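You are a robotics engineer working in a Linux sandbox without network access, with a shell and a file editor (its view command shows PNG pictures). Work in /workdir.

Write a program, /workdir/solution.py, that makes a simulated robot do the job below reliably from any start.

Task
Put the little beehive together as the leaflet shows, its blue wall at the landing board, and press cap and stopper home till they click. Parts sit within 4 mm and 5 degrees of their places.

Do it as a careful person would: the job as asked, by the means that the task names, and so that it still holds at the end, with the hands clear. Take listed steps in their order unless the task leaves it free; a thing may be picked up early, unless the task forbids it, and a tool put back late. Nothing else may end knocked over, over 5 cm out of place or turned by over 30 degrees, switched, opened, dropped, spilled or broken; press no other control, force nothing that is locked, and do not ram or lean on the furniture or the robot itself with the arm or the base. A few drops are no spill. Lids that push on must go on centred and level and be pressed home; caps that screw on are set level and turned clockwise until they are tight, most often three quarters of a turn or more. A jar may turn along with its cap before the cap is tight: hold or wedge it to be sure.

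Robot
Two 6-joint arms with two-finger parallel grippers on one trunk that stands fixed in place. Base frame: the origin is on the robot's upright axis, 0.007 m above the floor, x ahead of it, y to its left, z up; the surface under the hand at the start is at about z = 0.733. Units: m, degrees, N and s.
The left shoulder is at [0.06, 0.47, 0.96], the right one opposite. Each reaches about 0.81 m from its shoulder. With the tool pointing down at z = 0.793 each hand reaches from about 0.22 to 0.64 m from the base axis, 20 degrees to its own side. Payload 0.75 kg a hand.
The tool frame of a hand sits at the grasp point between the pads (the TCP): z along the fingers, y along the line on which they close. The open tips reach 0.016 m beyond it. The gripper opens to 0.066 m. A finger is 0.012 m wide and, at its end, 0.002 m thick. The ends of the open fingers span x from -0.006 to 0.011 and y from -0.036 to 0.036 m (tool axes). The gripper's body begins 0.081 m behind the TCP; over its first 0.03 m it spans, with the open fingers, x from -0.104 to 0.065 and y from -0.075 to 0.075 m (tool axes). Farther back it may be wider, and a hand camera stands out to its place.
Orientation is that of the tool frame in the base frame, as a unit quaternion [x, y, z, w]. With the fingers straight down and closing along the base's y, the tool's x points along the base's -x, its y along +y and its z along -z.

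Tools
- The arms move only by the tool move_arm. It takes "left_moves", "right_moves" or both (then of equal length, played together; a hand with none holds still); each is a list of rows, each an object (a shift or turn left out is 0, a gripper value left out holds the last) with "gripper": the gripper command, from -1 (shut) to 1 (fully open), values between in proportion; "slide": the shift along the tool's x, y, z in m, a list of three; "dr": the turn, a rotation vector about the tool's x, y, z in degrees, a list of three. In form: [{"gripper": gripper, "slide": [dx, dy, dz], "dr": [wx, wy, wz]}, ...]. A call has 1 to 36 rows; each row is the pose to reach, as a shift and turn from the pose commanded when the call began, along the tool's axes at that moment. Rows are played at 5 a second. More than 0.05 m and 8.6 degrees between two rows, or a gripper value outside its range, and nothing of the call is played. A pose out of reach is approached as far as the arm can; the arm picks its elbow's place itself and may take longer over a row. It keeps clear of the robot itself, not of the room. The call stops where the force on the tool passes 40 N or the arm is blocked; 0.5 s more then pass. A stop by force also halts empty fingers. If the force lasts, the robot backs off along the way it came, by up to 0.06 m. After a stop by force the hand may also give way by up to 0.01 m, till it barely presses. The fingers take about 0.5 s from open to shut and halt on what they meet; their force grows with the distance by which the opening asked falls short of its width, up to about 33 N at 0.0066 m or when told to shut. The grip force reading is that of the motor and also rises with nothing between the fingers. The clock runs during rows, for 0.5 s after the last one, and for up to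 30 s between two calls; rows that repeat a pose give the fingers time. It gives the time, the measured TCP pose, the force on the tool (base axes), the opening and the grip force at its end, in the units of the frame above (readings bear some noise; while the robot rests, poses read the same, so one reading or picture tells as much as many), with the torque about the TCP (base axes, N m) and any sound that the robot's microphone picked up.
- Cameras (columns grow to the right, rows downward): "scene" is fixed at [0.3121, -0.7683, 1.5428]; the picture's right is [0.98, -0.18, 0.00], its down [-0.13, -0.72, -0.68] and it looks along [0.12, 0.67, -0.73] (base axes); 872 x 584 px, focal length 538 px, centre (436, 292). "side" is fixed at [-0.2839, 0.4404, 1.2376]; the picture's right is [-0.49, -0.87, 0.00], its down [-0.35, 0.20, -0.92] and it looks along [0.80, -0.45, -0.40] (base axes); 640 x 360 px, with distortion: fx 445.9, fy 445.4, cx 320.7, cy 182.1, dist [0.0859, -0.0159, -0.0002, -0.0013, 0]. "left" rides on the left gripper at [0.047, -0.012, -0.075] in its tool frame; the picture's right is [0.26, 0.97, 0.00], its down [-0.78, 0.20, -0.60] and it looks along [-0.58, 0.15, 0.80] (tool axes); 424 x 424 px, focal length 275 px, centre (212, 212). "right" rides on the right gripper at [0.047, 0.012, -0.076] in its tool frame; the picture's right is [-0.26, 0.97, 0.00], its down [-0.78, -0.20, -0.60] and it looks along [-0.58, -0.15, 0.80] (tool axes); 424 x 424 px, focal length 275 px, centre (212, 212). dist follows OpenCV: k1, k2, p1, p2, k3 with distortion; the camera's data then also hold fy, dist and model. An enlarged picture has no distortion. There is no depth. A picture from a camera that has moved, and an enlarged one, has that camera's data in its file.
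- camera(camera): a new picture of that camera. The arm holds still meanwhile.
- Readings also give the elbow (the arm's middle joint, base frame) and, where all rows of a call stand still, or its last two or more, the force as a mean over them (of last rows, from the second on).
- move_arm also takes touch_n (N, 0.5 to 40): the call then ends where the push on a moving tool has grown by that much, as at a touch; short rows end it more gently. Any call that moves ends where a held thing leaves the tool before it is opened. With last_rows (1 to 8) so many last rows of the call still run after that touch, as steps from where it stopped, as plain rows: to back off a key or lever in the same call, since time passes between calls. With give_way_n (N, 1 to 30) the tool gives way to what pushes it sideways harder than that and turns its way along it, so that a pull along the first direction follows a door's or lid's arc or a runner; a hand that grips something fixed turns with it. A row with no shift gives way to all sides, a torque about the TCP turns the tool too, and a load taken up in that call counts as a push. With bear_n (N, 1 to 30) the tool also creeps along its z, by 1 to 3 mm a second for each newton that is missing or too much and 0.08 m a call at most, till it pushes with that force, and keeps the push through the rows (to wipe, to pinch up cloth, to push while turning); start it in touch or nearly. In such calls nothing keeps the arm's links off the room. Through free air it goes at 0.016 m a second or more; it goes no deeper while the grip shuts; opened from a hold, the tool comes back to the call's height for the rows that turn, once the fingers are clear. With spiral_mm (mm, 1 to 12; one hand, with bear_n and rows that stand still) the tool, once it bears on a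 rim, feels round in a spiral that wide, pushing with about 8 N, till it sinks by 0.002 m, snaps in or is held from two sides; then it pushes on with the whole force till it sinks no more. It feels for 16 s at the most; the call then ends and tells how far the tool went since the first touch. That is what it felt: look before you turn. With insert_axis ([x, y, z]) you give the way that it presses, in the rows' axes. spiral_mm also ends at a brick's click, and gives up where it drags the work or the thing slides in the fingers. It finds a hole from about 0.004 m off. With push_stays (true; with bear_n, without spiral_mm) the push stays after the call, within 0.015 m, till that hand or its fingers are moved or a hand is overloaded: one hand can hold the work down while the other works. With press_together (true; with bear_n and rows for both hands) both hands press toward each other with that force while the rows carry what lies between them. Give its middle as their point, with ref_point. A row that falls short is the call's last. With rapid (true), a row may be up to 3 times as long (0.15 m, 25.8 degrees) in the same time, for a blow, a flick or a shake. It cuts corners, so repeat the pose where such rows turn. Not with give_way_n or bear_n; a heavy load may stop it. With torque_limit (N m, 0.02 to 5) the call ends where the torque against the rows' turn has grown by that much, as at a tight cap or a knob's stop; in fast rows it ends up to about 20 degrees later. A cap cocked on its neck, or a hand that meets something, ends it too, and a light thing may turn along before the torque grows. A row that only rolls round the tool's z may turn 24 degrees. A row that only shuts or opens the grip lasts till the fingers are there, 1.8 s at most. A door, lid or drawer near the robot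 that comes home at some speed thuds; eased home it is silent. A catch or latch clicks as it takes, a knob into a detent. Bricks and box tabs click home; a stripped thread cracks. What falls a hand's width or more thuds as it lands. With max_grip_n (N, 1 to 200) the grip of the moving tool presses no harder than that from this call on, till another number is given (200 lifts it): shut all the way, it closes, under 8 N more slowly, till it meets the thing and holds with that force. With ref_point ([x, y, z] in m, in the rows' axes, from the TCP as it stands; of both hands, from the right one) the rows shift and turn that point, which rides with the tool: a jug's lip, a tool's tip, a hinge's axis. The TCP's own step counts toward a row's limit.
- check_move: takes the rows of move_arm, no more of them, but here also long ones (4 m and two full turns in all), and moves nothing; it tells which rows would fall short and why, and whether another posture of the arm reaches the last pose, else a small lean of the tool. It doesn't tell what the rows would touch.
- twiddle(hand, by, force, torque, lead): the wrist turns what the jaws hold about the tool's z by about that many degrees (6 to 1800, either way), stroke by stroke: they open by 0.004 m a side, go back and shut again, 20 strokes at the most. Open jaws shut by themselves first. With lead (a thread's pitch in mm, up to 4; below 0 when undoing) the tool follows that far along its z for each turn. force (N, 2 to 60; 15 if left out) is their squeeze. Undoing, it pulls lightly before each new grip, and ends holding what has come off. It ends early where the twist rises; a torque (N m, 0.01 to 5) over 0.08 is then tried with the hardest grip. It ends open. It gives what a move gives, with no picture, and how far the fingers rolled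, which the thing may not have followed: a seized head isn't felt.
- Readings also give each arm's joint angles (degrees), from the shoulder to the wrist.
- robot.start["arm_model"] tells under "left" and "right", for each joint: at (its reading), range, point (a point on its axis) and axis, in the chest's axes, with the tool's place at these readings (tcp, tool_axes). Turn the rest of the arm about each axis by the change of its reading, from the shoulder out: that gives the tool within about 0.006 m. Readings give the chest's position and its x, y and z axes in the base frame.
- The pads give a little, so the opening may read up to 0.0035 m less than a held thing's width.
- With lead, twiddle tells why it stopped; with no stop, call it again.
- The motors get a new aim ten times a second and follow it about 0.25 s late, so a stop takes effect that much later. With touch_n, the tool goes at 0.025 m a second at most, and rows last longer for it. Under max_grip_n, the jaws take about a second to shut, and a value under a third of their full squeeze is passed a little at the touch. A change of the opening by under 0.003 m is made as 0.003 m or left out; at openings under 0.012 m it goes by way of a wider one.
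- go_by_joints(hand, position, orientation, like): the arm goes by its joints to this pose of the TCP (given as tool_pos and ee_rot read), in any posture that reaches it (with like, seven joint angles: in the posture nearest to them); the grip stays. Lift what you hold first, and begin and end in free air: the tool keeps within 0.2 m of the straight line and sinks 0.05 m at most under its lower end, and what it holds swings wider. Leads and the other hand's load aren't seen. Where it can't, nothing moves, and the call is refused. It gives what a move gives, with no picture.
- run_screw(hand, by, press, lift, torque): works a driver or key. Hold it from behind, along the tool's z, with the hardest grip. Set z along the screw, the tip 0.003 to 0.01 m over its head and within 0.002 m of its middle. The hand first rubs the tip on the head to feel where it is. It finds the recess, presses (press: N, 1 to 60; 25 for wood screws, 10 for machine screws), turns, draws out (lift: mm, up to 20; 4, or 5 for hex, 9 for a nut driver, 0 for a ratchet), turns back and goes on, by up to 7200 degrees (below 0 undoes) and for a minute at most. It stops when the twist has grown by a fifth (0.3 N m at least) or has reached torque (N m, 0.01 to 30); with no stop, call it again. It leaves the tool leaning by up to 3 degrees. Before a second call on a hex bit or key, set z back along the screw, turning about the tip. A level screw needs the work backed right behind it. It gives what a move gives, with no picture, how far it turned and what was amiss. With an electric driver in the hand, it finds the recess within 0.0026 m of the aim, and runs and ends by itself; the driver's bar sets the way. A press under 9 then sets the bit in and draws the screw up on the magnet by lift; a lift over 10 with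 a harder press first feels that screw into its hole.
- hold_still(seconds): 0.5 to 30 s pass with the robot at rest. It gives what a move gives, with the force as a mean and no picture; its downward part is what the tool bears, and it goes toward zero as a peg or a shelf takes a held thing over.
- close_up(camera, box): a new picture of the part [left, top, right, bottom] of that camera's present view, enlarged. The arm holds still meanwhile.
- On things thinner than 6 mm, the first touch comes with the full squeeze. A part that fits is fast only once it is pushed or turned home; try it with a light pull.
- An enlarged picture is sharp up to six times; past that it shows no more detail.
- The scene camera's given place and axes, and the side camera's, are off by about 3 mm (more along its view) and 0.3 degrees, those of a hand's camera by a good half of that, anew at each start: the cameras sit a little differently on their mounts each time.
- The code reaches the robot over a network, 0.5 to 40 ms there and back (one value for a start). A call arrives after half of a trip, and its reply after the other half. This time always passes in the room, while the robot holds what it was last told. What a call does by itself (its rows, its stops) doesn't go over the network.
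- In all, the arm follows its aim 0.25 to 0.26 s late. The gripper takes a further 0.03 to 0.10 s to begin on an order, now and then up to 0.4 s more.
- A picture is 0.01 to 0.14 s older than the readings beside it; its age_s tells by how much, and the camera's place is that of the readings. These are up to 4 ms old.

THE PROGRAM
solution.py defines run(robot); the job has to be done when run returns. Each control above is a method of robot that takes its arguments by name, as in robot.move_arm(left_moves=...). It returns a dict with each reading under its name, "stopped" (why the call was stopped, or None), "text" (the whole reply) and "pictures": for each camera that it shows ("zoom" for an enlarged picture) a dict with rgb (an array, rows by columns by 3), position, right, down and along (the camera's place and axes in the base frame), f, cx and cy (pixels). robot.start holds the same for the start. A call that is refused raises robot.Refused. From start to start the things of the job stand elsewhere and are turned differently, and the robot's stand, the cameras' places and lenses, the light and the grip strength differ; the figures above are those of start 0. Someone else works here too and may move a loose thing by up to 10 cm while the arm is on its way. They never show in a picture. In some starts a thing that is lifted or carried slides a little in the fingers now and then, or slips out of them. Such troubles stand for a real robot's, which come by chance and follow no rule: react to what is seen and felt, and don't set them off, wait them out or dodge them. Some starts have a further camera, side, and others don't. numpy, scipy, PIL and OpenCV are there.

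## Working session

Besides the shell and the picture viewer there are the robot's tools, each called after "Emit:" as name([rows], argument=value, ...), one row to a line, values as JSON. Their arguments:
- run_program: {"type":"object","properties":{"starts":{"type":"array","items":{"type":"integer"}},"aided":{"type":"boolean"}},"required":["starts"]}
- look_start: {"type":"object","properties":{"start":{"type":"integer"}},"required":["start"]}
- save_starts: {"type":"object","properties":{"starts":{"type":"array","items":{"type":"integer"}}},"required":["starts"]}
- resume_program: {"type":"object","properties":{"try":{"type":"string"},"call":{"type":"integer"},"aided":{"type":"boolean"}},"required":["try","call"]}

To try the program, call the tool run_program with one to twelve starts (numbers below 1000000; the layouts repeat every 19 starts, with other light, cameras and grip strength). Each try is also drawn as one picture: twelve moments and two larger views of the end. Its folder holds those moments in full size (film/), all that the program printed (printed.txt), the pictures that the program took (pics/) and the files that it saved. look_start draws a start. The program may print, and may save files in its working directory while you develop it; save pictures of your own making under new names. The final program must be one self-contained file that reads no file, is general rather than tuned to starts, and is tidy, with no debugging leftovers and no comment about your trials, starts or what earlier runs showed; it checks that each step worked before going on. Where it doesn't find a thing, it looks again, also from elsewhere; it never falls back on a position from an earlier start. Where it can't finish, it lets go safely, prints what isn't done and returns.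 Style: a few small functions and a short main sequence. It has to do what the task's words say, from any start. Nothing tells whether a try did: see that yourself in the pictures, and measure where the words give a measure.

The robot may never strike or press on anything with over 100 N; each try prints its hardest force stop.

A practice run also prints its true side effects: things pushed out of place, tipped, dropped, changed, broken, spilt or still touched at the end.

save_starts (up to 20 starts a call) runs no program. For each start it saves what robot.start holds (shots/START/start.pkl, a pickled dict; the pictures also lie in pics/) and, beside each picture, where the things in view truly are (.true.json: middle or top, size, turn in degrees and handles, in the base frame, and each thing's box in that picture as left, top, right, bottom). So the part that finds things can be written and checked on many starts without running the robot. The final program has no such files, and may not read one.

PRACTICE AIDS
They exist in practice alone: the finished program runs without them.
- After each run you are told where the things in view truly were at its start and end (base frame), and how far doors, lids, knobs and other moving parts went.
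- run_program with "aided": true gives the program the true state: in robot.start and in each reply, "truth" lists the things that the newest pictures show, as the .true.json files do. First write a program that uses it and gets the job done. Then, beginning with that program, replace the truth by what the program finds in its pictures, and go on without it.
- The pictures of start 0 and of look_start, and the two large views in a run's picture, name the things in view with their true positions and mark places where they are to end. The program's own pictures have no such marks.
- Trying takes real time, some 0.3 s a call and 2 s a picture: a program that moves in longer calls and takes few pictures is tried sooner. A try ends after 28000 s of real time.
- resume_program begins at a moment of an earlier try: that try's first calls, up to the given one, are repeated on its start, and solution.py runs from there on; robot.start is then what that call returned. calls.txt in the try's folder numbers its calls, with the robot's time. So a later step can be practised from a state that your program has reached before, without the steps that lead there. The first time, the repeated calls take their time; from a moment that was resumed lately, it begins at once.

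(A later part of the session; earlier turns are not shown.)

```bash
cd /workdir && for s in 206 208 209 212 217 204; do echo "=== $s"; grep -E "DROP|STAND|slab at|DREW|TIPPED|PRINT" runs/083_start$s/log.txt | cut -c1-170 | head -32; done
```

```text
=== 206
[804 1189] DROP at [372.9 113.4 881.9]
[849 1312] SNAP STAND call 849 clock 800.7
[849 1312]    slab at [348.7  40.7 746.4] tilt 17 [([0.345, 0.041, 0.75], 107)]
[905 1411]    DREW True 6 [-36.7  -8.7] went [-26.5 -11.3 -10.1]
[905 1411] SNAP STAND call 905 clock 879.4
[905 1411]    slab at [320.2  29.1 736.8] tilt 0 [([0.316, 0.029, 0.74], 90)]
[929 1453]    DREW True 14 [207.8 -33.1] went [204.3 -35.8  -0.4]
[929 1453] SNAP STAND call 929 clock 916.7
[929 1453]    slab at [524.5  -6.7 736.3] tilt 1 [([0.521, -0.007, 0.74], 90)]
[950 1483]    DREW True 5 [ 35.5 -21.3] went [ 37.6 -24.2   0.5]
[950 1483] SNAP STAND call 950 clock 941.5
[950 1483]    slab at [562.  -30.9 736.8] tilt 1 [([0.558, -0.031, 0.74], 90)]
[950 1487]    DREW False 3 [ 34.  -45.1] went [0. 0. 0.]
[954 1490] PRINT the slab is out of reach
[957 1496] SNAP STAND call 957 clock 941.5
[957 1496]    slab at [562.2 -30.8 736.6] tilt 1 [([0.558, -0.031, 0.74], 90)]
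[957 1498]    DREW False 3 [ 33.8 -53.2] went [0. 0. 0.]
[960 1503] PRINT the slab is out of reach
[963 1514] SNAP STAND call 963 clock 941.5
[963 1514]    slab at [562.2 -30.8 736.5] tilt 0 [([0.558, -0.031, 0.74], 90)]
[963 1518]    DREW False 3 [ 33.8 -53.2] went [0. 0. 0.]
[966 1524] PRINT the slab is out of reach
[969 1536] SNAP STAND call 969 clock 941.5
[969 1536]    slab at [562.3 -30.7 736.5] tilt 0 [([0.558, -0.031, 0.74], 90)]
[969 1539]    DREW False 3 [ 33.7 -49.3] went [0. 0. 0.]
[972 1545] PRINT the slab is out of reach
[975 1558] SNAP STAND call 975 clock 941.5
[975 1558]    slab at [562.2 -30.7 736.5] tilt 0 [([0.558, -0.031, 0.74], 90)]
[975 1561]    DREW False 3 [ 33.8 -49.3] went [0. 0. 0.]
[978 1567] PRINT the slab is out of reach
[984 1603] SNAP STAND call 984 clock 941.5
[984 1603]    slab at [562.  -30.7 736.6] tilt 0 [([0.558, -0.031, 0.74], 90)]
=== 208
[855 1287] DROP at [351.7 -70.3 958.1]
[877 1339] SNAP STAND call 877 clock 775.4
[877 1339]    slab at [504.3 -69.1 742.7] tilt 0 [([0.506, -0.069, 0.74], 90)]
[898 1378]    DREW True 11 [-112.3  125.1] went [-102.4  123.1   -0.8]
[898 1378] SNAP STAND call 898 clock 810.8
[898 1378]    slab at [401.9  54.  741.9] tilt 0 [([0.403, 0.054, 0.74], 90)]
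[922 1417]    TIPPED 4 holder [-8.5  6.4 -0.6  0.4  0.3 -0.3] lean [ 0.3  0.2 -0.9] x [-0.1  1.   0.2]
[922 1417] SNAP STAND call 922 clock 844.8
[922 1417]    slab at [357.4  54.1 742. ] tilt 0 [([0.359, 0.055, 0.74], 90)]
[947 1450]    TIPPED 22 holder [ 20.7   2.5 -31.7 -17.2  88.5   2.9] lean [ 0.3  0.1 -1. ] x [ 0.2 -1.  -0. ]
[947 1450] SNAP STAND call 947 clock 871.3
[947 1450]    slab at [344.8  50.9 742.3] tilt 0 [([0.346, 0.051, 0.74], 90)]
[972 1484]    TIPPED 22 holder [ 20.7   3.4 -31.9 -20.4  87.9   1. ] lean [ 0.3 -0.  -1. ] x [-0. -1. -0.]
[972 1484] SNAP STAND call 972 clock 898.7
[972 1484]    slab at [334.3  47.1 742.3] tilt 1 [([0.335, 0.047, 0.74], 90)]
[997 1519]    TIPPED 22 holder [ 20.4   4.6 -31.9 -21.4  87.7   0.6] lean [ 0.3 -0.1 -1. ] x [-0.2 -1.  -0. ]
[1001 1523] PRINT the slab is out of reach
[1004 1529] SNAP STAND call 1004 clock 926.2
[1004 1529]    slab at [324.   44.1 742.4] tilt 0 [([0.324, 0.044, 0.74], 90)]
[1029 1566] PRINT the cage is not where it was
[1086 1775] SNAP STAND call 1086 clock 1059.2
[1086 1775]    slab at [314.3  41.5 742.4] tilt 0 [([0.315, 0.042, 0.74], 90)]
[1111 1813]    TIPPED 22 holder [ 21.8   5.6 -31.9 -24.1  86.9   1.9] lean [ 0.3 -0.  -1. ] x [ 0.  1. -0.]
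[1111 1813] SNAP STAND call 1111 clock 1091.7
[1111 1814]    slab at [303.9  38.8 742.2] tilt 0 [([0.304, 0.039, 0.74], 90)]
[1136 1850]    TIPPED 22 holder [ 20.8   7.1 -31.7 -27.   86.1   1.6] lean [ 0.3 -0.1 -1. ] x [-0.2 -1.  -0. ]
[1136 1850] SNAP STAND call 1136 clock 1123.9
[1136 1850]    slab at [293.3  36.3 742.5] tilt 1 [([0.294, 0.037, 0.74], 90)]
[1158 1882]    TIPPED 22 holder [ 21.6   6.4 -31.8 -30.5  84.9   2.6] lean [ 0.3  0.1 -1. ] x [ 0.2 -1.  -0. ]
[1158 1882] SNAP STAND call 1158 clock 1148.3
[1158 1882]    slab at [283.1  31.9 742.4] tilt 0 [([0.283, 0.032, 0.74], 90)]
[1182 1922] PRINT the holder is not where it was
=== 209
[100 238] PRINT the crown board is not as it seemed
[181 356] PRINT the roof is not where it was
[521 863] PRINT stopped in row 7 (left hand): the held thing left the tool; the commanded pose is now the measured one
[707 1119] PRINT the yellow slide has shifted in the fingers
[996 1526] SET_IN right slab at [ 0.  11.8 66.8] z [-0. -0. -1.] y [-1.  0. -0.]
[997 1528] DROP at [ 453.6 -174.4  941.1]
[1068 1754] PRINT the right hand falls short
[1078 1771] SNAP STAND call 1078 clock 1043.5
[1078 1771]    slab at [ 392.8 -244.1  749.9] tilt 0 [([0.393, -0.243, 0.752], 90)]
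[1098 1806]    DREW True 10 [  91.2 -107.9] went [ 82.3 -99.8  -0.3]
[1098 1806] SNAP STAND call 1098 clock 1074.8
[1098 1806]    slab at [ 475.  -344.   749.6] tilt 0 [([0.475, -0.343, 0.752], 90)]
[1118 1835]    DREW True 8 [ 73. -44.] went [ 71.1 -44.5   0. ]
[1118 1835] SNAP STAND call 1118 clock 1101.1
[1118 1835]    slab at [ 546.2 -388.5  749.6] tilt 0 [([0.546, -0.387, 0.752], 90)]
[1138 1866]    TIPPED 4 roof [ 7.4 -6.1  0.   0.   0.1 -2.4] lean [ 0.3 -0.1 -1. ] x [ 0.2  1.  -0. ]
[1138 1866] SNAP STAND call 1138 clock 1130.2
[1138 1866]    slab at [ 583.3 -398.1  749.5] tilt 0 [([0.584, -0.396, 0.752], 90)]
[1158 1897]    TIPPED 22 roof [-61.4   6.7 -68.3  -9.  -89.5  -1. ] lean [ 0.3 -0.2 -0.9] x [ 0.1  1.  -0.2]
[1158 1897] SNAP STAND call 1158 clock 1161.4
[1158 1897]    slab at [ 588.  -398.1  749.7] tilt 0 [([0.59, -0.397, 0.752], 90)]
[1178 1928]    TIPPED 22 roof [-61.4   7.7 -68.3 -10.7 -89.2  -0.8] lean [ 0.3 -0.2 -0.9] x [ 0.1  1.  -0.2]
[1180 1930] PRINT the slab is out of reach
[1214 2023] SNAP STAND call 1214 clock 1215.7
[1214 2023]    slab at [ 594.  -398.7  750. ] tilt 0 [([0.595, -0.397, 0.752], 90)]
[1238 2062]    TIPPED 22 roof [-57.2   6.7 -68.4 -12.5 -89.1  -1.1] lean [ 0.3  0.3 -0.9] x [-0.3  0.9  0.2]
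[1238 2062] SNAP STAND call 1238 clock 1257.2
[1238 2062]    slab at [ 602.2 -400.8  749.9] tilt 0 [([0.603, -0.399, 0.752], 90)]
[1258 2090]    TIPPED 22 roof [-61.4   9.5 -68.6 -14.3 -88.8  -0.8] lean [ 0.3  0.  -1. ] x [-0.  1. -0.]
[1258 2090] SNAP STAND call 1258 clock 1287.3
[1258 2090]    slab at [ 605.9 -401.6  749.6] tilt 0 [([0.608, -0.4, 0.752], 90)]
[1264 2099] SNAP STAND call 1264 clock 1296.8
=== 212
[798 1253] DROP at [446.2 -35.1 864.2]
[814 1283] SNAP STAND call 814 clock 717.5
[814 1283]    slab at [459.5  32.9 751.9] tilt 0 [([0.461, 0.032, 0.75], 90)]
[839 1325]    DREW True 6 [-43.5 -48.9] went [-37.7 -45.    0. ]
[839 1325] SNAP STAND call 839 clock 759.3
[839 1325]    slab at [421.8 -12.1 751.9] tilt 0 [([0.424, -0.014, 0.75], 90)]
[863 1363]    TIPPED 4 holder [-7.7 -1.1 -0.7 -0.  -0.  -0.5] lean [ 0.3 -0.3 -0.9] x [-0.3 -0.9  0.2]
[863 1364] SNAP STAND call 863 clock 797.2
[863 1364]    slab at [391.8 -10.  751.8] tilt 0 [([0.393, -0.012, 0.75], 90)]
[885 1394]    TIPPED 22 holder [ 22.5  -4.1 -32.   11.6  89.3   0.2] lean [ 0.3 -0.2 -0.9] x [-0.1 -1.   0.2]
[885 1394] SNAP STAND call 885 clock 826.2
[885 1394]    slab at [383.   -9.6 751.7] tilt 0 [([0.384, -0.011, 0.75], 90)]
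[907 1426]    TIPPED 22 holder [ 18.2  -2.3 -31.9  10.2  89.4   1.4] lean [ 0.3 -0.3 -0.9] x [ 0.3  0.9 -0.2]
[907 1426] SNAP STAND call 907 clock 851.2
[907 1426]    slab at [371.   -7.9 751.9] tilt 0 [([0.372, -0.01, 0.75], 90)]
[930 1456]    TIPPED 22 holder [ 19.1  -1.5 -32.1   8.5  89.6   0.7] lean [ 0.3 -0.3 -0.9] x [ 0.3  0.9 -0.2]
[934 1458] PRINT the slab is out of reach
[937 1462] SNAP STAND call 937 clock 880.2
[937 1462]    slab at [359.4  -6.5 751.9] tilt 0 [([0.36, -0.008, 0.75], 90)]
[959 1491]    TIPPED 22 holder [ 20.1  -0.9 -31.9   6.   89.8   2.1] lean [ 0.3 -0.1 -0.9] x [-0.1  1.  -0.2]
[959 1491] SNAP STAND call 959 clock 903.9
[959 1491]    slab at [349.7  -4.6 751.9] tilt 0 [([0.351, -0.007, 0.75], 90)]
[978 1520] PRINT the holder is not where it was
[986 1535] SNAP STAND call 986 clock 933.2
[986 1535]    slab at [333.1  -3.6 751.8] tilt 0 [([0.334, -0.005, 0.75], 90)]
[1006 1566] PRINT the holder is not where it was
[1038 1628] SNAP STAND call 1038 clock 1000.7
[1038 1629]    slab at [317.6  -1.2 751.7] tilt 0 [([0.319, -0.003, 0.75], 90)]
[1060 1663]    DREW True 8 [74.4 45.2] went [77.8 42.2  0.1]
[1060 1664] SNAP STAND call 1060 clock 1032.8
[1060 1664]    slab at [395.4  41.  751.9] tilt 0 [([0.396, 0.039, 0.75], 90)]
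[1078 1691]    TIPPED 4 frame rack [ 0.5  0.3 -0.7  0.1 -0.  -1. ] lean [ 0.3 -0.2 -0.9] x [-0.1 -1.   0.2]
=== 217
[142 267] PRINT stopped in row 5 (right hand): the held thing left the tool; the commanded pose is now the measured one
[197 358] PRINT the floor is not as it seemed
[861 1241] SET_IN right slab at [-0.   1.2 69.9] z [-0.  0. -1.] y [ 1.  0. -0.]
[862 1246] DROP at [ 455.6 -118.8  908.2]
[884 1319] SNAP STAND call 884 clock 793.0
[884 1319]    slab at [460.  -85.9 736.6] tilt 0 [([0.457, -0.086, 0.738], 90)]
[907 1351] PRINT the holder is not where it was
[919 1385] SNAP STAND call 919 clock 833.3
[919 1385]    slab at [425.9 -88.9 735.1] tilt 0 [([0.422, -0.091, 0.738], 90)]
[942 1423] PRINT the holder is not where it was
[953 1455] SNAP STAND call 953 clock 882.9
[953 1455]    slab at [418.3 -89.6 735.1] tilt 1 [([0.415, -0.091, 0.738], 90)]
[981 1499] PRINT the holder is not where it was
[1013 1557] SET_IN right slab at [-0.  -0.7 67.8] z [ 0. -0. -1.] y [1. 0. 0.]
[1014 1561] DROP at [ 437.3 -238.6  908.4]
[1067 1733] SET_IN right slab at [-0.  -0.7 69. ] z [-0. -0. -1.] y [ 1.  0. -0.]
[1068 1736] DROP at [ 434.9 -240.2  921.5]
[1132 2177] SNAP STAND call 1132 clock 1284.9
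[1132 2177]    slab at [ 389.5 -286.8  735.5] tilt 0 [([0.387, -0.288, 0.738], 90)]
[1155 2216]    DREW True 12 [110.5 122.8] went [115.1 124.   -0.5]
[1155 2216] SNAP STAND call 1155 clock 1322.2
[1155 2216]    slab at [ 504.6 -162.7  735. ] tilt 0 [([0.501, -0.164, 0.738], 90)]
[1178 2246]    DREW True 8 [-52.6  70.7] went [-44.4  64.7   0.2]
[1178 2246] SNAP STAND call 1178 clock 1352.3
[1178 2246]    slab at [460.2 -98.  735.2] tilt 0 [([0.457, -0.099, 0.738], 90)]
[1199 2275]    DREW True 7 [-56.2  34. ] went [-60.1  33.8   0.1]
[1199 2275] SNAP STAND call 1199 clock 1380.9
[1199 2275]    slab at [400.1 -64.2 735.3] tilt 0 [([0.397, -0.065, 0.738], 90)]
[1222 2301]    TIPPED 4 holder [-4.6 -9.2 -5.  -0.1 -0.2  3.1] lean [ 0.3 -0.3 -0.9] x [ 0.3  0.9 -0.2]
[1222 2301] SNAP STAND call 1222 clock 1407.1
[1222 2301]    slab at [375.1 -77.2 735.2] tilt 0 [([0.371, -0.078, 0.738], 90)]
[1246 2326]    TIPPED 22 holder [ 21.4   5.  -35.2 -23.3  86.8   1.4] lean [ 0.3  0.1 -1. ] x [ 0.2 -1.  -0. ]
=== 204
[134 277] PRINT the roof is not where it was
[217 385] PRINT the roof is not where it was
[1079 1818] SET_IN right slab at [ 0.   0.1 67.2] z [-0.  0. -1.] y [-1.  0.  0.]
[1080 1819] DROP at [519.8 -22.2 925.8]
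[1143 2177]    DREW False 0 [] went [0. 0. 0.]
[1147 2182] PRINT the slab is out of reach
[1153 2189]    DREW False 0 [] went [0. 0. 0.]
[1154 2191] PRINT the slab is out of reach
[1157 2199]    DREW False 0 [] went [0. 0. 0.]
[1158 2202] PRINT the slab is out of reach
[1161 2210]    DREW False 0 [] went [0. 0. 0.]
[1162 2214] PRINT the slab is out of reach
[1165 2221]    DREW False 0 [] went [0. 0. 0.]
[1166 2224] PRINT the slab is out of reach
[1299 2382] PRINT stopped in row 8 (right hand): the held thing left the tool; the commanded pose is now the measured one
[1380 2531]    DREW False 0 [] went [0. 0. 0.]
[1381 2534] PRINT the slab is out of reach
[1387 2554]    DREW False 0 [] went [0. 0. 0.]
[1388 2561] PRINT the slab is out of reach
[1392 2574]    DREW False 0 [] went [0. 0. 0.]
[1393 2580] PRINT the slab is out of reach
[1397 2594]    DREW False 0 [] went [0. 0. 0.]
[1398 2602] PRINT the slab is out of reach
[1402 2616]    DREW False 0 [] went [0. 0. 0.]
[1403 2624] PRINT the slab is out of reach
[1407 2636]    DREW False 0 [] went [0. 0. 0.]
[1408 2643] PRINT the slab is out of reach
```

```bash
cd /workdir && cat build.py exp/slabdrop.py && diff old/src_ctx21a/k_flat.py src/k_flat.py | head -150
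```

```text
"""plain: final build (log lines stripped); with extra files: dev build"""
import glob,sys,re
def source(extra=None,main=True):
    fs=[f for f in sorted(glob.glob('/workdir/src/*.py'))]
    return '\n\n'.join(open(f).read().rstrip('\n')+'\n' for f in fs+(extra or []))
if __name__=='__main__':
    s=source(sys.argv[1:])
    if not sys.argv[1:]: s=re.sub(r'(?m)^ +log\(.*\n','',s)
    open('/workdir/solution.py','w').write(s)
class Dropped(BaseException): pass
ARMED=[0]; RNG=np.random.default_rng(0); _follow2=Arm.follow; B=[None]
def follow2(s,postures,gap=None,free=True):
    if ARMED[0] and free and s.held and s.held.name=='slab' and len(postures)>4:
        b=B[0]; P=np.array(postures); m=(forward(s.shoulder,P)[0]@inv(s.hold)@np.r_[s.held.shape.middle,1])[:,:3]
        ok=np.nonzero((b.mat_room()[cells(m)]>45)&(distances(footprints([b.floor]))[cells(m)]>25))[0]
        if len(ok) and RNG.random()<.7:
            k=RNG.choice(ok); _follow2(s,list(P[:k+1]),None,free); log('DROP at',m[k]*1e3); s.grip(30); ARMED[0]=0; raise Dropped()
    return _follow2(s,postures,gap,free)
Arm.follow=follow2
_stand_up=stand_up
def stand_up(bench,part):
    snap(bench,'STAND'); log('   slab at',part.middle*1e3,'tilt %.0f'%np.degrees(np.arccos(abs(part.T[2,0]))),[(t['centre'],t['tilt']) for t in PX.last.get('truth') or [] if t['name']=='sugar slab']); return _stand_up(bench,part)
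_draw_along=draw_along
def draw_along(bench,part,steps):
    m=part.middle; r=_draw_along(bench,part,steps); log('   DREW',r,len(steps),steps and steps[0][:2,3]*1e3,'went',(part.middle-m)*1e3); return r
def print(*a):
    log('PRINT',*a)
    if isinstance(a[0],Exception) and not isinstance(a[0],Trouble): log('CRASH',traceback.format_exc()); _print('CRASH')
def run(robot):
    global RNG
    bench=B[0]=begin(robot,RES); RNG=np.random.default_rng(int(abs(robot.start['left_tool_pos'][0])*1e4)); out=[]
    if RES or persist(bench,survey):
        if all(persist(bench,fill,place) for place in LEAFLET[:7]):
            for n in range(4):
                ARMED[0]=n<3
                try:
                    if n: bench.urgency=1; persist(bench,recover)
                    out.append('fitted' if persist(bench,fill,LEAFLET[7]) else 'FAILED'); break
                except Dropped: out.append('drop')
    snap(bench,'END'); _print(*out)
6c6,10
< def shifting_cost(bench, part, step, start=np.eye(4)):
---
> def trifles(bench):
>     return [part for part in bench.loose() if part.name not in HEFT]
> 
> 
> def shifting_cost(bench, part, step):
8c12
<     way, whole = np.array([start @ part.T, *line(start @ part.T, step @ part.T, 5, 5)]), part.shape.balls
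---
>     way, whole = np.array([part.T, *line(part.T, step @ part.T, 5, 5)]), part.shape.balls
31a36,41
> def settled(bench, part):
>     """The pose that a part would have on the bare mat."""
>     attitude = resting_attitudes(bench, part)[0][0]
>     return pose(part.middle * [1, 1, 0]) @ bench.table.T @ turn("z", heading(part.T @ inv(attitude))) @ attitude
> 
> 
53c63
<                 turned = pivots(apply(arm.T, PINCH * MM), (0, -12, 12, -25, 25)) @ step @ part.T
---
>                 turned = pivots(apply(arm.T, PINCH * MM), (0, -12, 12, -25, 25)) @ step @ settled(bench, part)
63c73
<         yield from (side @ shift(-depth, along) for along in np.linspace(40 - width, width - 40, 5))
---
>         yield from (side @ shift(-depth, along) for along in np.unique(np.linspace(-1, 1, 7) * max(width - 30, 0)))
79a90
>         self.spot = apply(self.step, part.middle)
88,90c99,101
<         hands = [pose(rotation=self.rims[0, :3, :3]) @ turn("z", yaw) @ turn("y", 180 - lean) @ turn("x", sway) @ turn("z", 90 * s)
<                  @ shift(y=29 * s) @ shift(*-PINCH)
<                  for yaw, lean, sway, s in itertools.product((-12, 0, 12), (18, 24), (-12, 0, 12), (-1, 1))]
---
>         hands = [pose(rotation=self.rims[0, :3, :3]) @ turn("z", yaw) @ turn("y", 180 - lean) @ shift(z=-abs(sway) / 16)
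>                  @ turn("x", sway) @ turn("z", 90 * s) @ shift(y=29 * s) @ shift(*-PINCH)
>                  for yaw, lean, sway, s in itertools.product((-12, 0, 12), (18, 24, 30, 36), range(-48, 49, 12), (-1, 1))]
95c106,107
<         if room(placed(self.poses[3::3], self.part.shape.balls), [TRUNK, *bench.resting(self.part, self.stop)]).min() < 3 * MM:
---
>         spare = room(placed(self.poses[3::3], self.part.shape.balls), [TRUNK, *bench.resting(self.part, self.stop)]).min()
>         if spare < 3 * MM or not np.isfinite(cost := self.hand(bench)[0]):
98c110,133
<         return self.far + (self.skew / 20) ** 2 + self.hand(bench)[0] + later_pick_cost(bench, upright, bench.floor.T)
---
>         return self.far + (self.skew / 20) ** 2 + cost + later_pick_cost(bench, upright, bench.floor.T)
> 
> 
> def drawing_costs(bench, plate):
>     """A map of what it costs to draw a plate to each spot, round the things on the table and within reach."""
>     spare = lambda bodies: distances(footprints(bodies)) - 0.7 * plate.shape.radius / MM
>     reach = np.min([np.linalg.norm((GROUND - arm.shoulder)[..., :2], axis=2) for arm in bench.arms], 0)
>     toll = CELL * (np.interp(spare(bench.resting(plate, *trifles(bench))), (-20, -2, 3, 20), (9000, 900, 40, 10))
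>                    + np.interp(spare(trifles(bench)), (0, 20), (40, 0)) + np.interp(reach, (0.62, 0.69, 0.72), (0, 30, 3000))
>                    + np.interp(bench.mat_room(), (10, 30), (9000, 0)))
>     costs = np.full_like(toll, 1e4)
>     costs[cells(plate.middle)] = 0
>     for _ in range(250):
>         straight, slanted = [cv2.erode(costs, cv2.getStructuringElement(form, (3, 3))) for form in (cv2.MORPH_CROSS, cv2.MORPH_RECT)]
>         costs = np.min([costs, straight + toll, slanted + 1.41 * toll], 0)
>     return costs
> 
> 
> def steps_toward(costs, plate, goal):
>     """The shifts that take a plate to the spots along its cheapest way, the farthest first."""
>     way = [np.array(cells(goal))]
>     while costs[tuple(way[-1])] > 0:
>         way.append(min(way[-1] + list(itertools.product((-1, 0, 1), repeat=2)), key=lambda cell: costs[tuple(cell)]))
>     return [pose((GROUND[tuple(cell)] - plate.middle) * [1, 1, 0]) for cell in way[:-2:4]]
102,103c137,139
<     """The best place to stand a plate up, and the next shift on the way there."""
<     plans = [Tipping(part, stop, side) for stop in bench.resting() if stop.name.endswith(("rack", "roof")) for side in sides_of(stop.shape)]
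---
>     """The best place to stand a plate up, and the shifts that lead there."""
>     stops, costs = [body for body in bench.resting() if body.name.endswith(("rack", "roof", "holder"))], drawing_costs(bench, part)
>     plans = [Tipping(part, stop, side) for stop in stops for side in sides_of(stop.shape)]
105,110c141,154
<     plans = [(cost, plan) for cost, plan in zip([plan.cost(bench) for plan in plans] + change, plans) if np.isfinite(cost)]
<     routes = [(cost + shifting_cost(bench, part, plan.step), plan, plan.step) for cost, plan in plans]
<     if all(route[0] > 15 for route in routes):
<         routes += [(cost + 2 + leg + shifting_cost(bench, part, plan.step, via), plan, via)
<                    for via in SHIFTS[40::2] if np.isfinite(leg := shifting_cost(bench, part, via)) for cost, plan in plans if plan.far]
<     return min([(np.inf, None, None), *routes], key=first)[1:]
---
>     least, best = 150, None
>     for cost, plan in sorted(zip([costs[cells(plan.spot)] for plan in plans] + change, plans), key=first):
>         if cost < least:
>             least, best = min((least, best), (cost + plan.cost(bench), plan), key=first)
>     return best, steps_toward(costs, part, best.spot) if best else []
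> 
> 
> def draw_near(bench, part, steps):
>     """Clears the way, and draws a plate as far along it as it goes in a straight line; tells whether it did."""
>     swept = footprint(part.shape, [step @ part.T for step in steps])
>     for trifle in trifles(bench):
>         if (swept & footprints([trifle])).any():
>             set_aside(bench, trifle, distances(swept) < 40, bench.floor.T)
>     return draw_along(bench, part, [step for step in steps if np.isfinite(shifting_cost(bench, part, step))] + steps[-3:])
115c159
<     plan, step = choose_tipping(bench, part)
---
>     plan, steps = choose_tipping(bench, part)
117c161
<         return bool(plan) and draw_along(bench, part, [step])
---
>         return draw_near(bench, part, steps)
```

```bash
cd /workdir && for s in 202 203 204 205 206 207 208 209 210 211 212 213 214 215 216 217; do f=runs/083_start$s/log.txt; [ -f $f ] && grep -E "TIPPED 22" $f | grep -v holder | sed "s/^/$s /" | cut -c1-150; done; for s in 202 203 216; do echo "=== $s"; grep -E "DROP|slab at|DREW|TIPPED|PRINT" runs/083_start$s/log.txt | cut -c1-150 | head -22; done
```

```text
208 [1319 2262]    TIPPED 22 frame rack [-4.   5.4  0.3 -0.1 -0.  -0.1] lean [ 0.3 -0.  -1. ] x [ 0.  1. -0.]
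208 [1466 2545]    TIPPED 22 frame rack [-2.2  7.5 -0.  -0.   0.   0.5] lean [ 0.3  0.1 -1. ] x [ 0.2 -1.  -0. ]
208 [1574 2723]    TIPPED 22 frame rack [-1.8  6.8  0.2  0.   0.   0.6] lean [ 0.3 -0.1 -1. ] x [ 0.2  1.  -0. ]
209 [1158 1897]    TIPPED 22 roof [-61.4   6.7 -68.3  -9.  -89.5  -1. ] lean [ 0.3 -0.2 -0.9] x [ 0.1  1.  -0.2]
209 [1178 1928]    TIPPED 22 roof [-61.4   7.7 -68.3 -10.7 -89.2  -0.8] lean [ 0.3 -0.2 -0.9] x [ 0.1  1.  -0.2]
209 [1238 2062]    TIPPED 22 roof [-57.2   6.7 -68.4 -12.5 -89.1  -1.1] lean [ 0.3  0.3 -0.9] x [-0.3  0.9  0.2]
209 [1258 2090]    TIPPED 22 roof [-61.4   9.5 -68.6 -14.3 -88.8  -0.8] lean [ 0.3  0.  -1. ] x [-0.  1. -0.]
209 [1308 2158]    TIPPED 22 roof [-59.8   9.6 -68.5 -15.3 -88.6  -0.7] lean [ 0.3  0.  -1. ] x [-0.  1. -0.]
209 [1414 2321]    TIPPED 22 roof [-61.3  11.6 -68.8 -16.5 -88.4  -0.5] lean [ 0.3  0.4 -0.9] x [-0.1  0.9  0.4]
209 [1437 2349]    TIPPED 22 roof [-58.7  10.4 -69.  -17.5 -88.5  -0.8] lean [ 0.3  0.2 -0.9] x [-0.1  1.   0.2]
209 [1459 2378]    TIPPED 22 roof [-55.3  12.  -68.8 -18.8 -88.2  -1.3] lean [ 0.3  0.3 -0.9] x [-0.3  0.9  0.2]
209 [1483 2408]    TIPPED 22 roof [-58.   12.8 -68.  -20.1 -87.7  -0.8] lean [ 0.3  0.2 -0.9] x [-0.1  1.   0.2]
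209 [1508 2438]    TIPPED 22 roof [-60.2  15.5 -68.2 -21.  -87.2  -0.4] lean [ 0.3  0.2 -0.9] x [-0.1  1.   0.2]
209 [1609 2574]    TIPPED 22 roof [-58.2  14.5 -68.3 -22.2 -87.3  -0.7] lean [ 0.1  0.6 -0.8] x [-0.3  0.8  0.6]
209 [1628 2602]    TIPPED 22 roof [-61.3  13.8 -67.8 -22.9 -87.   -0.3] lean [ 0.2  0.5 -0.9] x [-0.3  0.9  0.4]
209 [1651 2634]    TIPPED 22 roof [-56.3  14.7 -68.1 -23.6 -86.9  -0.7] lean [ 0.3  0.5 -0.8] x [-0.4  0.9  0.4]
209 [1675 2664]    TIPPED 22 roof [-53.9  16.9 -68.4 -25.1 -86.6  -1.2] lean [ 0.3  0.5 -0.8] x [-0.4  0.9  0.4]
209 [1699 2691]    TIPPED 22 roof [-54.3  17.9 -68.5 -26.6 -86.1  -0.8] lean [ 0.3  0.5 -0.8] x [-0.4  0.9  0.4]
209 [1747 2755]    TIPPED 22 roof [-61.4  18.2 -68.2 -27.3 -85.8   0.3] lean [ 0.3  0.3 -0.9] x [-0.3  0.9  0.2]
209 [1771 2786]    TIPPED 22 roof [-54.3  18.2 -68.7 -27.5 -86.1  -0.7] lean [ 0.3  0.4 -0.9] x [-0.1  0.9  0.4]
209 [1795 2815]    TIPPED 22 roof [-54.8  17.3 -68.4 -28.3 -85.9  -0.7] lean [ 0.3  0.3 -0.9] x [-0.3  0.9  0.2]
209 [1814 2838]    TIPPED 22 roof [-55.9  18.  -68.4 -28.8 -85.2  -0.4] lean [ 0.4  0.3 -0.8] x [-0.3  0.9  0.2]
209 [1867 2904]    TIPPED 22 roof [-59.   19.7 -68.2 -28.9 -84.8   0.5] lean [ 0.4 -0.  -0.9] x [-0. -1. -0.]
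209 [1892 2936]    TIPPED 22 roof [-56.2  16.7 -67.8 -28.2 -85.7   0.7] lean [ 0.4  0.1 -0.9] x [ 0.2 -1.  -0. ]
209 [1915 2963]    TIPPED 22 roof [-53.8  16.3 -68.2 -26.5 -86.1   0.8] lean [ 0.4  0.1 -0.9] x [-0.1 -1.  -0.2]
209 [1936 2992]    TIPPED 22 roof [-61.2  17.3 -68.  -25.3 -86.3   0.3] lean [ 0.5 -0.  -0.9] x [ 0.  1. -0.]
209 [1987 3057]    TIPPED 22 roof [-57.3  13.8 -68.2 -24.  -86.7   0.4] lean [ 0.5  0.1 -0.9] x [-0.2  1.  -0. ]
209 [2037 3113]    TIPPED 22 roof [-52.1  13.6 -68.3 -22.  -87.2   1. ] lean [ 0.5  0.2 -0.8] x [ 0.1 -1.  -0.2]
209 [2061 3145]    TIPPED 22 roof [-57.3  14.  -68.3 -20.7 -87.4   0.2] lean [ 0.6  0.  -0.8] x [ 0. -1. -0.]
212 [1098 1723]    TIPPED 22 frame rack [-0.5  3.9 -0.  -0.  -0.  -0.7] lean [ 0.3 -0.3 -0.9] x [ 0.3  0.9 -0.2]
217 [1547 3349]    TIPPED 22 frame rack [-2.3  7.9 -0.1 -0.   0.  -0.5] lean [ 0.3 -0.  -1. ] x [ 0.  1. -0.]
=== 202
[94 213] PRINT the fingers missed the yellow slide
[118 260] PRINT the fingers missed the yellow slide
[144 299] PRINT the fingers missed the yellow slide
[832 1219] SET_IN right slab at [ 0.1  0.6 65.8] z [ 0.  0. -1.] y [-1.  0. -0.]
[833 1220] DROP at [307.2  27.3 874.4]
[855 1279]    slab at [290.6  -2.8 761.4] tilt 29 [([0.295, -0.008, 0.757], 61)]
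[855 1279]    DREW False 0 [] went [0. 0. 0.]
[859 1285] PRINT the slab is out of reach
[869 1310]    slab at [290.7  -2.4 760.7] tilt 28 [([0.295, -0.008, 0.757], 61)]
[869 1310]    DREW False 0 [] went [0. 0. 0.]
[871 1316] PRINT the slab is out of reach
[877 1344]    slab at [290.6  -2.3 761. ] tilt 28 [([0.295, -0.008, 0.757], 61)]
[877 1344]    DREW False 0 [] went [0. 0. 0.]
[879 1352] PRINT the slab is out of reach
[885 1375]    slab at [290.6  -2.4 761. ] tilt 28 [([0.295, -0.008, 0.757], 61)]
[885 1375]    DREW False 0 [] went [0. 0. 0.]
[887 1383] PRINT the slab is out of reach
[893 1403]    slab at [290.6  -2.4 760.9] tilt 28 [([0.295, -0.008, 0.757], 61)]
[893 1403]    DREW False 0 [] went [0. 0. 0.]
[895 1410] PRINT the slab is out of reach
[901 1437]    slab at [290.6  -2.5 760.9] tilt 28 [([0.295, -0.008, 0.757], 61)]
[901 1437]    DREW False 0 [] went [0. 0. 0.]
=== 203
[913 1332] SET_IN right slab at [ 0.1  0.  66.5] z [ 0.   0.3 -1. ] y [-1.  0. -0.]
[914 1336] DROP at [476.5 -73.5 925. ]
[959 1579] PRINT the slab is not as it seemed
[996 1663] DROP at [382.2 -51.3 933. ]
[1024 1775]    slab at [650.4  -8.6 742.4] tilt 0 [([0.653, -0.006, 0.742], 90)]
[1024 1778]    DREW False 20 [  17.6 -303.4] went [0. 0. 0.]
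[1027 1784] PRINT the slab is out of reach
[1035 1805]    slab at [651.   -8.8 741.6] tilt 1 [([0.653, -0.006, 0.742], 90)]
[1035 1807]    DREW False 20 [  17.  -303.2] went [0. 0. 0.]
[1038 1814] PRINT the slab is out of reach
[1044 1837]    slab at [650.8  -8.7 742. ] tilt 1 [([0.653, -0.006, 0.742], 90)]
[1044 1839]    DREW False 20 [  17.2 -303.3] went [0. 0. 0.]
[1047 1847] PRINT the slab is out of reach
[1053 1877]    slab at [650.8  -8.7 742.2] tilt 1 [([0.653, -0.006, 0.742], 90)]
[1053 1879]    DREW False 20 [  17.2 -303.3] went [0. 0. 0.]
[1056 1887] PRINT the slab is out of reach
[1062 1917]    slab at [650.7  -8.7 742.2] tilt 1 [([0.653, -0.006, 0.742], 90)]
[1062 1919]    DREW False 20 [  17.3 -303.3] went [0. 0. 0.]
[1065 1927] PRINT the slab is out of reach
[1137 2074]    slab at [650.8  -9.3 742.5] tilt 1 [([0.653, -0.006, 0.742], 90)]
[1137 2075]    DREW False 15 [-142.8   25.3] went [0. 0. 0.]
[1139 2078] PRINT the slab is out of reach
=== 216
[1115 1543] DROP at [428.6  36.1 888. ]
[1143 1668]    slab at [323.6  28.5 746.7] tilt 0 [([0.321, 0.023, 0.743], 90)]
[1143 1669]    DREW False 0 [] went [0. 0. 0.]
[1146 1674] PRINT the slab is out of reach
[1154 1697]    slab at [323.3  28.1 746.2] tilt 0 [([0.321, 0.023, 0.743], 90)]
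[1154 1698]    DREW False 0 [] went [0. 0. 0.]
[1157 1704] PRINT the slab is out of reach
[1163 1733]    slab at [323.3  28.  746.3] tilt 0 [([0.321, 0.023, 0.743], 90)]
[1163 1734]    DREW False 0 [] went [0. 0. 0.]
[1166 1741] PRINT the slab is out of reach
[1172 1769]    slab at [323.3  28.  746.3] tilt 0 [([0.321, 0.023, 0.743], 90)]
[1172 1769]    DREW False 0 [] went [0. 0. 0.]
[1175 1777] PRINT the slab is out of reach
[1181 1800]    slab at [323.3  28.  746.3] tilt 0 [([0.321, 0.023, 0.743], 90)]
[1181 1801]    DREW False 0 [] went [0. 0. 0.]
[1184 1808] PRINT the slab is out of reach
[1187 1816]    slab at [323.2  28.  746.6] tilt 0 [([0.321, 0.023, 0.743], 90)]
[1187 1817]    DREW False 0 [] went [0. 0. 0.]
[1190 1821] PRINT the slab is out of reach
[1196 1849]    slab at [323.3  27.9 746.4] tilt 0 [([0.321, 0.023, 0.743], 90)]
[1196 1850]    DREW False 0 [] went [0. 0. 0.]
[1199 1857] PRINT the slab is out of reach
```

```bash
cd /workdir && cat src/b_parts.py src/l_main.py
```

```text
# ---------------------------------------------------------------- the parts (millimetres)

COLOURS = {  # brightness against the mat, log(red / green), log(blue / green), and their spreads
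    "mat": (0.0, -0.10, -0.27, 0.5, 0.06, 0.08), "oak": (-0.1, 0.36, -0.54, 0.4, 0.08, 0.17),
    "pine": (0.3, 0.25, -0.42, 0.4, 0.07, 0.13), "blue": (-0.1, -0.23, 0.07, 0.4, 0.14, 0.11),
    "white": (0.4, 0.08, -0.13, 0.4, 0.07, 0.10), "brown": (-0.6, 0.32, -0.30, 0.35, 0.11, 0.12),
    "yellow": (0.0, 0.27, -1.15, 0.6, 0.14, 0.42), "green": (-0.1, -0.42, -0.42, 0.4, 0.18, 0.16),
    "red": (-0.3, 0.95, -0.18, 0.5, 0.40, 0.15), "pink": (0.1, 0.58, 0.11, 0.5, 0.20, 0.10),
    "zinc": (0.3, 0.03, -0.04, 0.45, 0.08, 0.12), "black": (-1.0, 0.09, -0.13, 0.5, 0.10, 0.19),
    "mesh": (-0.1, 0.08, -0.12, 0.8, 0.08, 0.10), "hole": (-0.9, 0.05, -0.35, 0.6, 0.16, 0.25),
    "bore": (-0.6, 0.62, 0.10, 0.5, 0.20, 0.10), "robot": (-0.7, 0.07, -0.10, 0.5, 0.08, 0.10),
}
PAINTS, HUES = list(COLOURS), np.float32(list(COLOURS.values()))
SIGNS = list(itertools.product((-1, 1), (-1, 1)))


def floor_shape():
    solids = [box(115, 77, (16, 30), "oak"), box(50, (-104, -77), (22, 30), "oak")]
    solids += [box((80 * s, 110 * s), 77, (0, 16), "oak") for s in (-1, 1)]
    post = (((92.9, 115), (54.9, 77)), ((87, 115), (68.2, 77)), ((106.2, 115), (49, 77)), ((87, 95.8), (49, 57.8)))
    solids += [box(np.multiply(x, sx), np.multiply(y, sy), (30, 135), "oak", 1.5) for sx, sy in SIGNS for x, y in post]
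    return Shape(solids)


def long_wall_shape(paint):
    """The notched ledge is on the +y side, the rails for a slide on the -y side."""
    solids = [box(92.5, 5, (0, 105), paint), box(86, (5, 13), (78.3, 86.8), "pine")]
    solids += [box((max(x - 7.5, -86), min(x + 7.5, 86)), (5, 13), (86.8, 93.6), "pine", 2)
               for x in 35 * (np.arange(6) - 2.5)]
    for s in (-1, 1):
        solids += [box((22.4 * s, 28.4 * s), (-13, -5), (1.1, 48.5), "zinc"),
                   box((17 * s, 28.4 * s), (-13, -9), (1.1, 48.5), "zinc")]
    return Shape(solids)


def frame_shape():
    bars = [box(7.9, (40 * s, 46 * s), (0, 76.4), "pine") for s in (-1, 1)]
    return Shape([box(9.5, 56.5, (76.4, 85), "pine"), box(7.9, 46, (0, 6), "pine"), box(1.5, 40, (6, 76.4), "yellow"), *bars])


def feeder_shape():
    solids = [box(12, 46, (0, 3), "black")]
    for s in (-1, 1):
        solids += [box((9.5 * s, 12 * s), 46, (0, 85), "black"), box(12, (43 * s, 46 * s), (0, 85), "black"),
                   box(9.4, (46 * s, 56.5 * s), (76.4, 85), "black")]
    return Shape(solids)


def wall_rack_shape():
    """Only the nearest pocket is hollow, for a finger to go in."""
    wood = ((105.2, (-82.4, 65)), (105.2, (-103.4, -94)), ((55.3, 105.2), (-94, -82.4)), ((-105.2, -55.3), (-94, -82.4)))
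    pockets = ((55.3, (-52.1, -40.5)), (93.3, 5.8), (29.2, (-13.8, 0)), (93.3, (44.3, 55.9)), (29.2, (36.3, 50)))
    return Shape([*(box(x, y, (0, 20), "brown") for x, y in wood), *(box(x, y, (19, 20.02), "hole") for x, y in pockets)])


def slide_shape(paint, *openings):
    return Shape([box(22, (-3, 0), (0, 80), paint), box(7.5, (-17.6, -3), (64, 79.7), paint),
                  *(box(x, (-3.02, 0.02), z, look) for x, z, look in openings)])


SHAPES = {
    "floor": floor_shape(),
    "blue wall": long_wall_shape("blue"),
    "white wall": long_wall_shape("white"),
    "end wall": Shape([plate(54.5, 5, 105, "pine", 1.5)]),
    "yellow slide": slide_shape("yellow", *((12, (z, z + 4), "hole") for z in (4, 10, 16))),
    "green slide": slide_shape("green", (15, (11, 47), "mesh")),
    "feeder": feeder_shape(),
    "slab": Shape([plate(7.6, 39, 76, "white", 2)]),
    "frame": frame_shape(),
    "crown board": Shape([box(95, 48, (0, 4.7), "pine"), box(86, 57, (0, 4.7), "pine"),
                          box((13.2, 26.6), 25.7, (4.7, 22.7), "brown", 1),
                          disc(7, (4, 4.72), "mat", -17.5), disc(9.1, (4, 4.72), "mat", 70)]),
    "cage": Shape([disc(6.4, (0, 51.5), "yellow", taper=1.3), disc(13.1, (51.5, 62.3), "yellow"), disc(5.9, (62.3, 70), "yellow")]),
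    "stopper": Shape([disc(8.8, (0, 4.7), "red", taper=1.1), disc(12.5, (4.7, 17.2), "red", bevel=1)]),
    "cap": Shape([disc(10.6, (0, 14), "pink", bevel=1), disc(6.6, (-0.02, 1), "bore")]),
    "roof": Shape([box(126, 88, (44.5, 47.5), "zinc"), box(123.3, 85.4, (0, 44.5), "blue"),
                   box(39.5, 7.6, (47.5, 67.3), "brown", 1)]),
    "wall rack": wall_rack_shape(),
    "holder": Shape([box(100, 24.5, (0, 25.5), "brown"), box((62.5, 77.5), 7.5, (20, 25.52), "hole"),
                     *(box((x - 23, x + 23), (3.2, 7.8), (20, 25.52), "hole") for x in (-68, 2))]),
    "frame rack": Shape([box((-244.3, 18), 58, (0, 20), "brown")]),
}
STANDS = ("floor", "wall rack", "frame rack", "holder")
HIVE = Shape([box(115, 82, (0, 135), "oak")])
STOCK = {
    "wall rack": [("white wall", shift(0, 50.1, 6)), ("blue wall", shift(0, 0, 6)),
                  ("end wall", shift(0, -46.3, 6)), ("end wall", shift(0, -88.2, 6))],
    "frame rack": [("slab", shift(0, 0, 6)), *(("frame", shift(-93.1 - 44.1 * k, 0, 6)) for k in range(4))],
}
SLOTS = {  # where else parts may be stowed
    "frame rack": [("feeder", shift(-46, 0, 6))],
    "holder": [*(("cage", shift(x, 0, 6)) for x in (-70, 70)),
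               *((name, shift(x, 0, 6) @ turn("z", yaw) @ shift(y=7))
                 for name in ("yellow slide", "green slide") for x in (-68, 0, 68) for yaw in (0, 180))],
}
LONG_WALL_PINCHES = [("y", 10, grid((-70, -35, 0, 35, 70), 0, 95) + grid((-78, 78), 0, (20, 60)))]
SLIDE_PINCHES = [("x", 15, grid(0, (-9, -12.5), 70)), ("x", 44, grid(0, -5.5, (45, 68)) + grid(0, -2.5, 74) + grid(0, -1.5, (12, 40))),
                 ("y", 3, grid((-15, 15), -1.5, (27, 54))), ("z", 15.7, grid(0, -9, 72))]
PINCHES = {  # the axis along which the fingers close, the width between them (none to push) and the points between their tips
    "floor": [(axis, 28, grid((-101, 101), (-63, 63), 118)) for axis in "xy"],
    "wall rack": [("y", 9.4, grid((-40, 0, 40), -98.7, 11)),
                  ("round", 0, grid((-90, -45, 0, 45, 90), (-116, 78), 8) + grid((-118, 118), (-80, -50, -19, 45), 8)
                   + grid((-78, 78), 0, 25) + grid((-40, 40), (-88.2, -46.3), 25))],
    "blue wall": LONG_WALL_PINCHES, "white wall": LONG_WALL_PINCHES,
    "end wall": [("y", 10, grid((-40, -20, 0, 20, 40), 0, 90) + grid((-42, 42), 0, (24, 55, 72)))],
    "yellow slide": SLIDE_PINCHES, "green slide": SLIDE_PINCHES,
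    "feeder": [("x", 24, grid(0, (-34, -17, 0, 17, 34), 78) + grid(0, (-34, 34), (14, 45)))],
    "slab": [("x", 15.2, grid(0, (-27, -13, 0, 13, 27), 67.5) + grid(0, (-27, 27), (12, 38)))],
    "frame": [("x", 19, grid(0, (-40, -20, 0, 20, 40), 74)), ("x", 15.8, grid(0, (-39, 39), (12, 45)))],
    "crown board": [("x", 13.4, grid(19.9, (-15, 0, 15), 12)), ("z", 4.7, grid((-60, -10), (-44, 44), 2.35))],
    "cage": [("round", 26.2, grid(0, 0, 57)), ("round", 12.8, grid(0, 0, 25))],
    "stopper": [("round", 25, grid(0, 0, 11))],
    "cap": [("round", 21.2, grid(0, 0, 7))],
    "roof": [("y", 15.2, grid((-28, -14, 0, 14, 28), 0, 55))],
}
LEDGE_PINCHES = [("z", 8.5, grid((-35, 0, 35), 8, 82.5)), ("x", 56.8, grid(0, -8, 40))]
SHALLOW_PINCHES = {  # for parts that lie flat
    "blue wall": LEDGE_PINCHES, "white wall": LEDGE_PINCHES,
    "feeder": [("z", 8.6, grid((-2, 2), (-53, 53), 80.7)), ("y", 3, grid(0, (-44.5, 44.5), 80))],
    "frame": [("z", 8.6, grid((-4.5, 4.5), (-28, 0, 28), 80.7)), ("y", 6, grid((-4, 4), (-43, 43), (20, 50)))],
}
HEFT = {"floor": 4.5, "wall rack": 4, "blue wall": 1.2, "white wall": 1.2, "end wall": 0.7, "feeder": 0.7, "slab": 1.0,
        "frame": 0.5, "crown board": 0.7, "roof": 3.0}  # newtons; the other parts weigh next to nothing
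# ---------------------------------------------------------------- the job

def free_hand(bench, arm):
    """After a mishap: finds out whether a hand still has its part, and gets it clear of things."""
    part = arm.held
    if part:
        arm.grip(0)
        if arm.clicked:
            part.base = bench.floor
        if arm.gap > 0.8 and part.base is arm:
            lift_clear(bench, arm, 96)
            return locate(bench, part, swings(arm, arm.hold))
        arm.held = None
        if part.base is arm:
            bench.lose(part)
    if arm.shut or clearance(bench, arm, backward(arm.shoulder, arm.T[None]))[0] < 15 * MM:
        let_go(bench, arm, part)
    if arm.T[2, 3] < bench.table.T[2, 3] + 0.18:
        lift_clear(bench, arm, 96)


def recover(bench):
    for arm in sorted(bench.arms, key=lambda arm: arm.held is not None):
        free_hand(bench, arm)
    take_stock(bench)


def persist(bench, step, *arguments):
    """Does a step, and after each mishap sorts things out and tries it again; tells whether it got done."""
    for attempt in range(12):
        bench.wary = attempt < 8
        try:
            if attempt:
                recover(bench)
            step(bench, *arguments)
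            return True
        except Exception as trouble:
            print(trouble)
    return False


def empty_hands(bench, wanted=None):
    """Puts down what the hands hold, but for the wanted part."""
    for arm in bench.arms:
        if arm.held not in (None, wanted) and not set_aside(bench, arm.held, footprint(HIVE, [bench.floor.T]), bench.floor.T):
            raise Trouble(f"there is no room for the {arm.held.name}")


def fill(bench, place):
    """Gets a part of the right kind into a place of the hive."""
    spare = [part for part in bench.named(place.name) if all(part is not other.part for other in LEAFLET)]
    if not spare:
        raise Trouble(f"the {place.name} is not to be seen")
    place.base = bench.floor
    part = max(spare, key=lambda part: (part.base is place.base, part.base in bench.arms, not part.base, part.middle[0]))
    if not place.holds(part) or place.clicks and not any(arm.clicked for arm in bench.arms):
        empty_hands(bench, part)
        for body in bench.loose():
            face_arms(bench, body)
        bring_hive(bench, part, place)
        bring_part(bench, part)
        set_in(bench, fetch(bench, part, place), place)
    place.part, part.base, bench.urgency = part, place.base, 1
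    for arm in bench.arms:
        arm.clicked = False


def stand_back(bench):
    for arm in bench.arms:
        park(bench, arm)


def run(robot):
    bench = Bench(robot)
    if persist(bench, survey):
        for place in LEAFLET:
            if not persist(bench, fill, place):
                break
    for step in (empty_hands, put_rack_back, stand_back):
        persist(bench, step)
    missing = [place.name for place in LEAFLET if not place.part]
    print("Not fitted: " + ", ".join(missing) if missing else "The hive is put together.")
```

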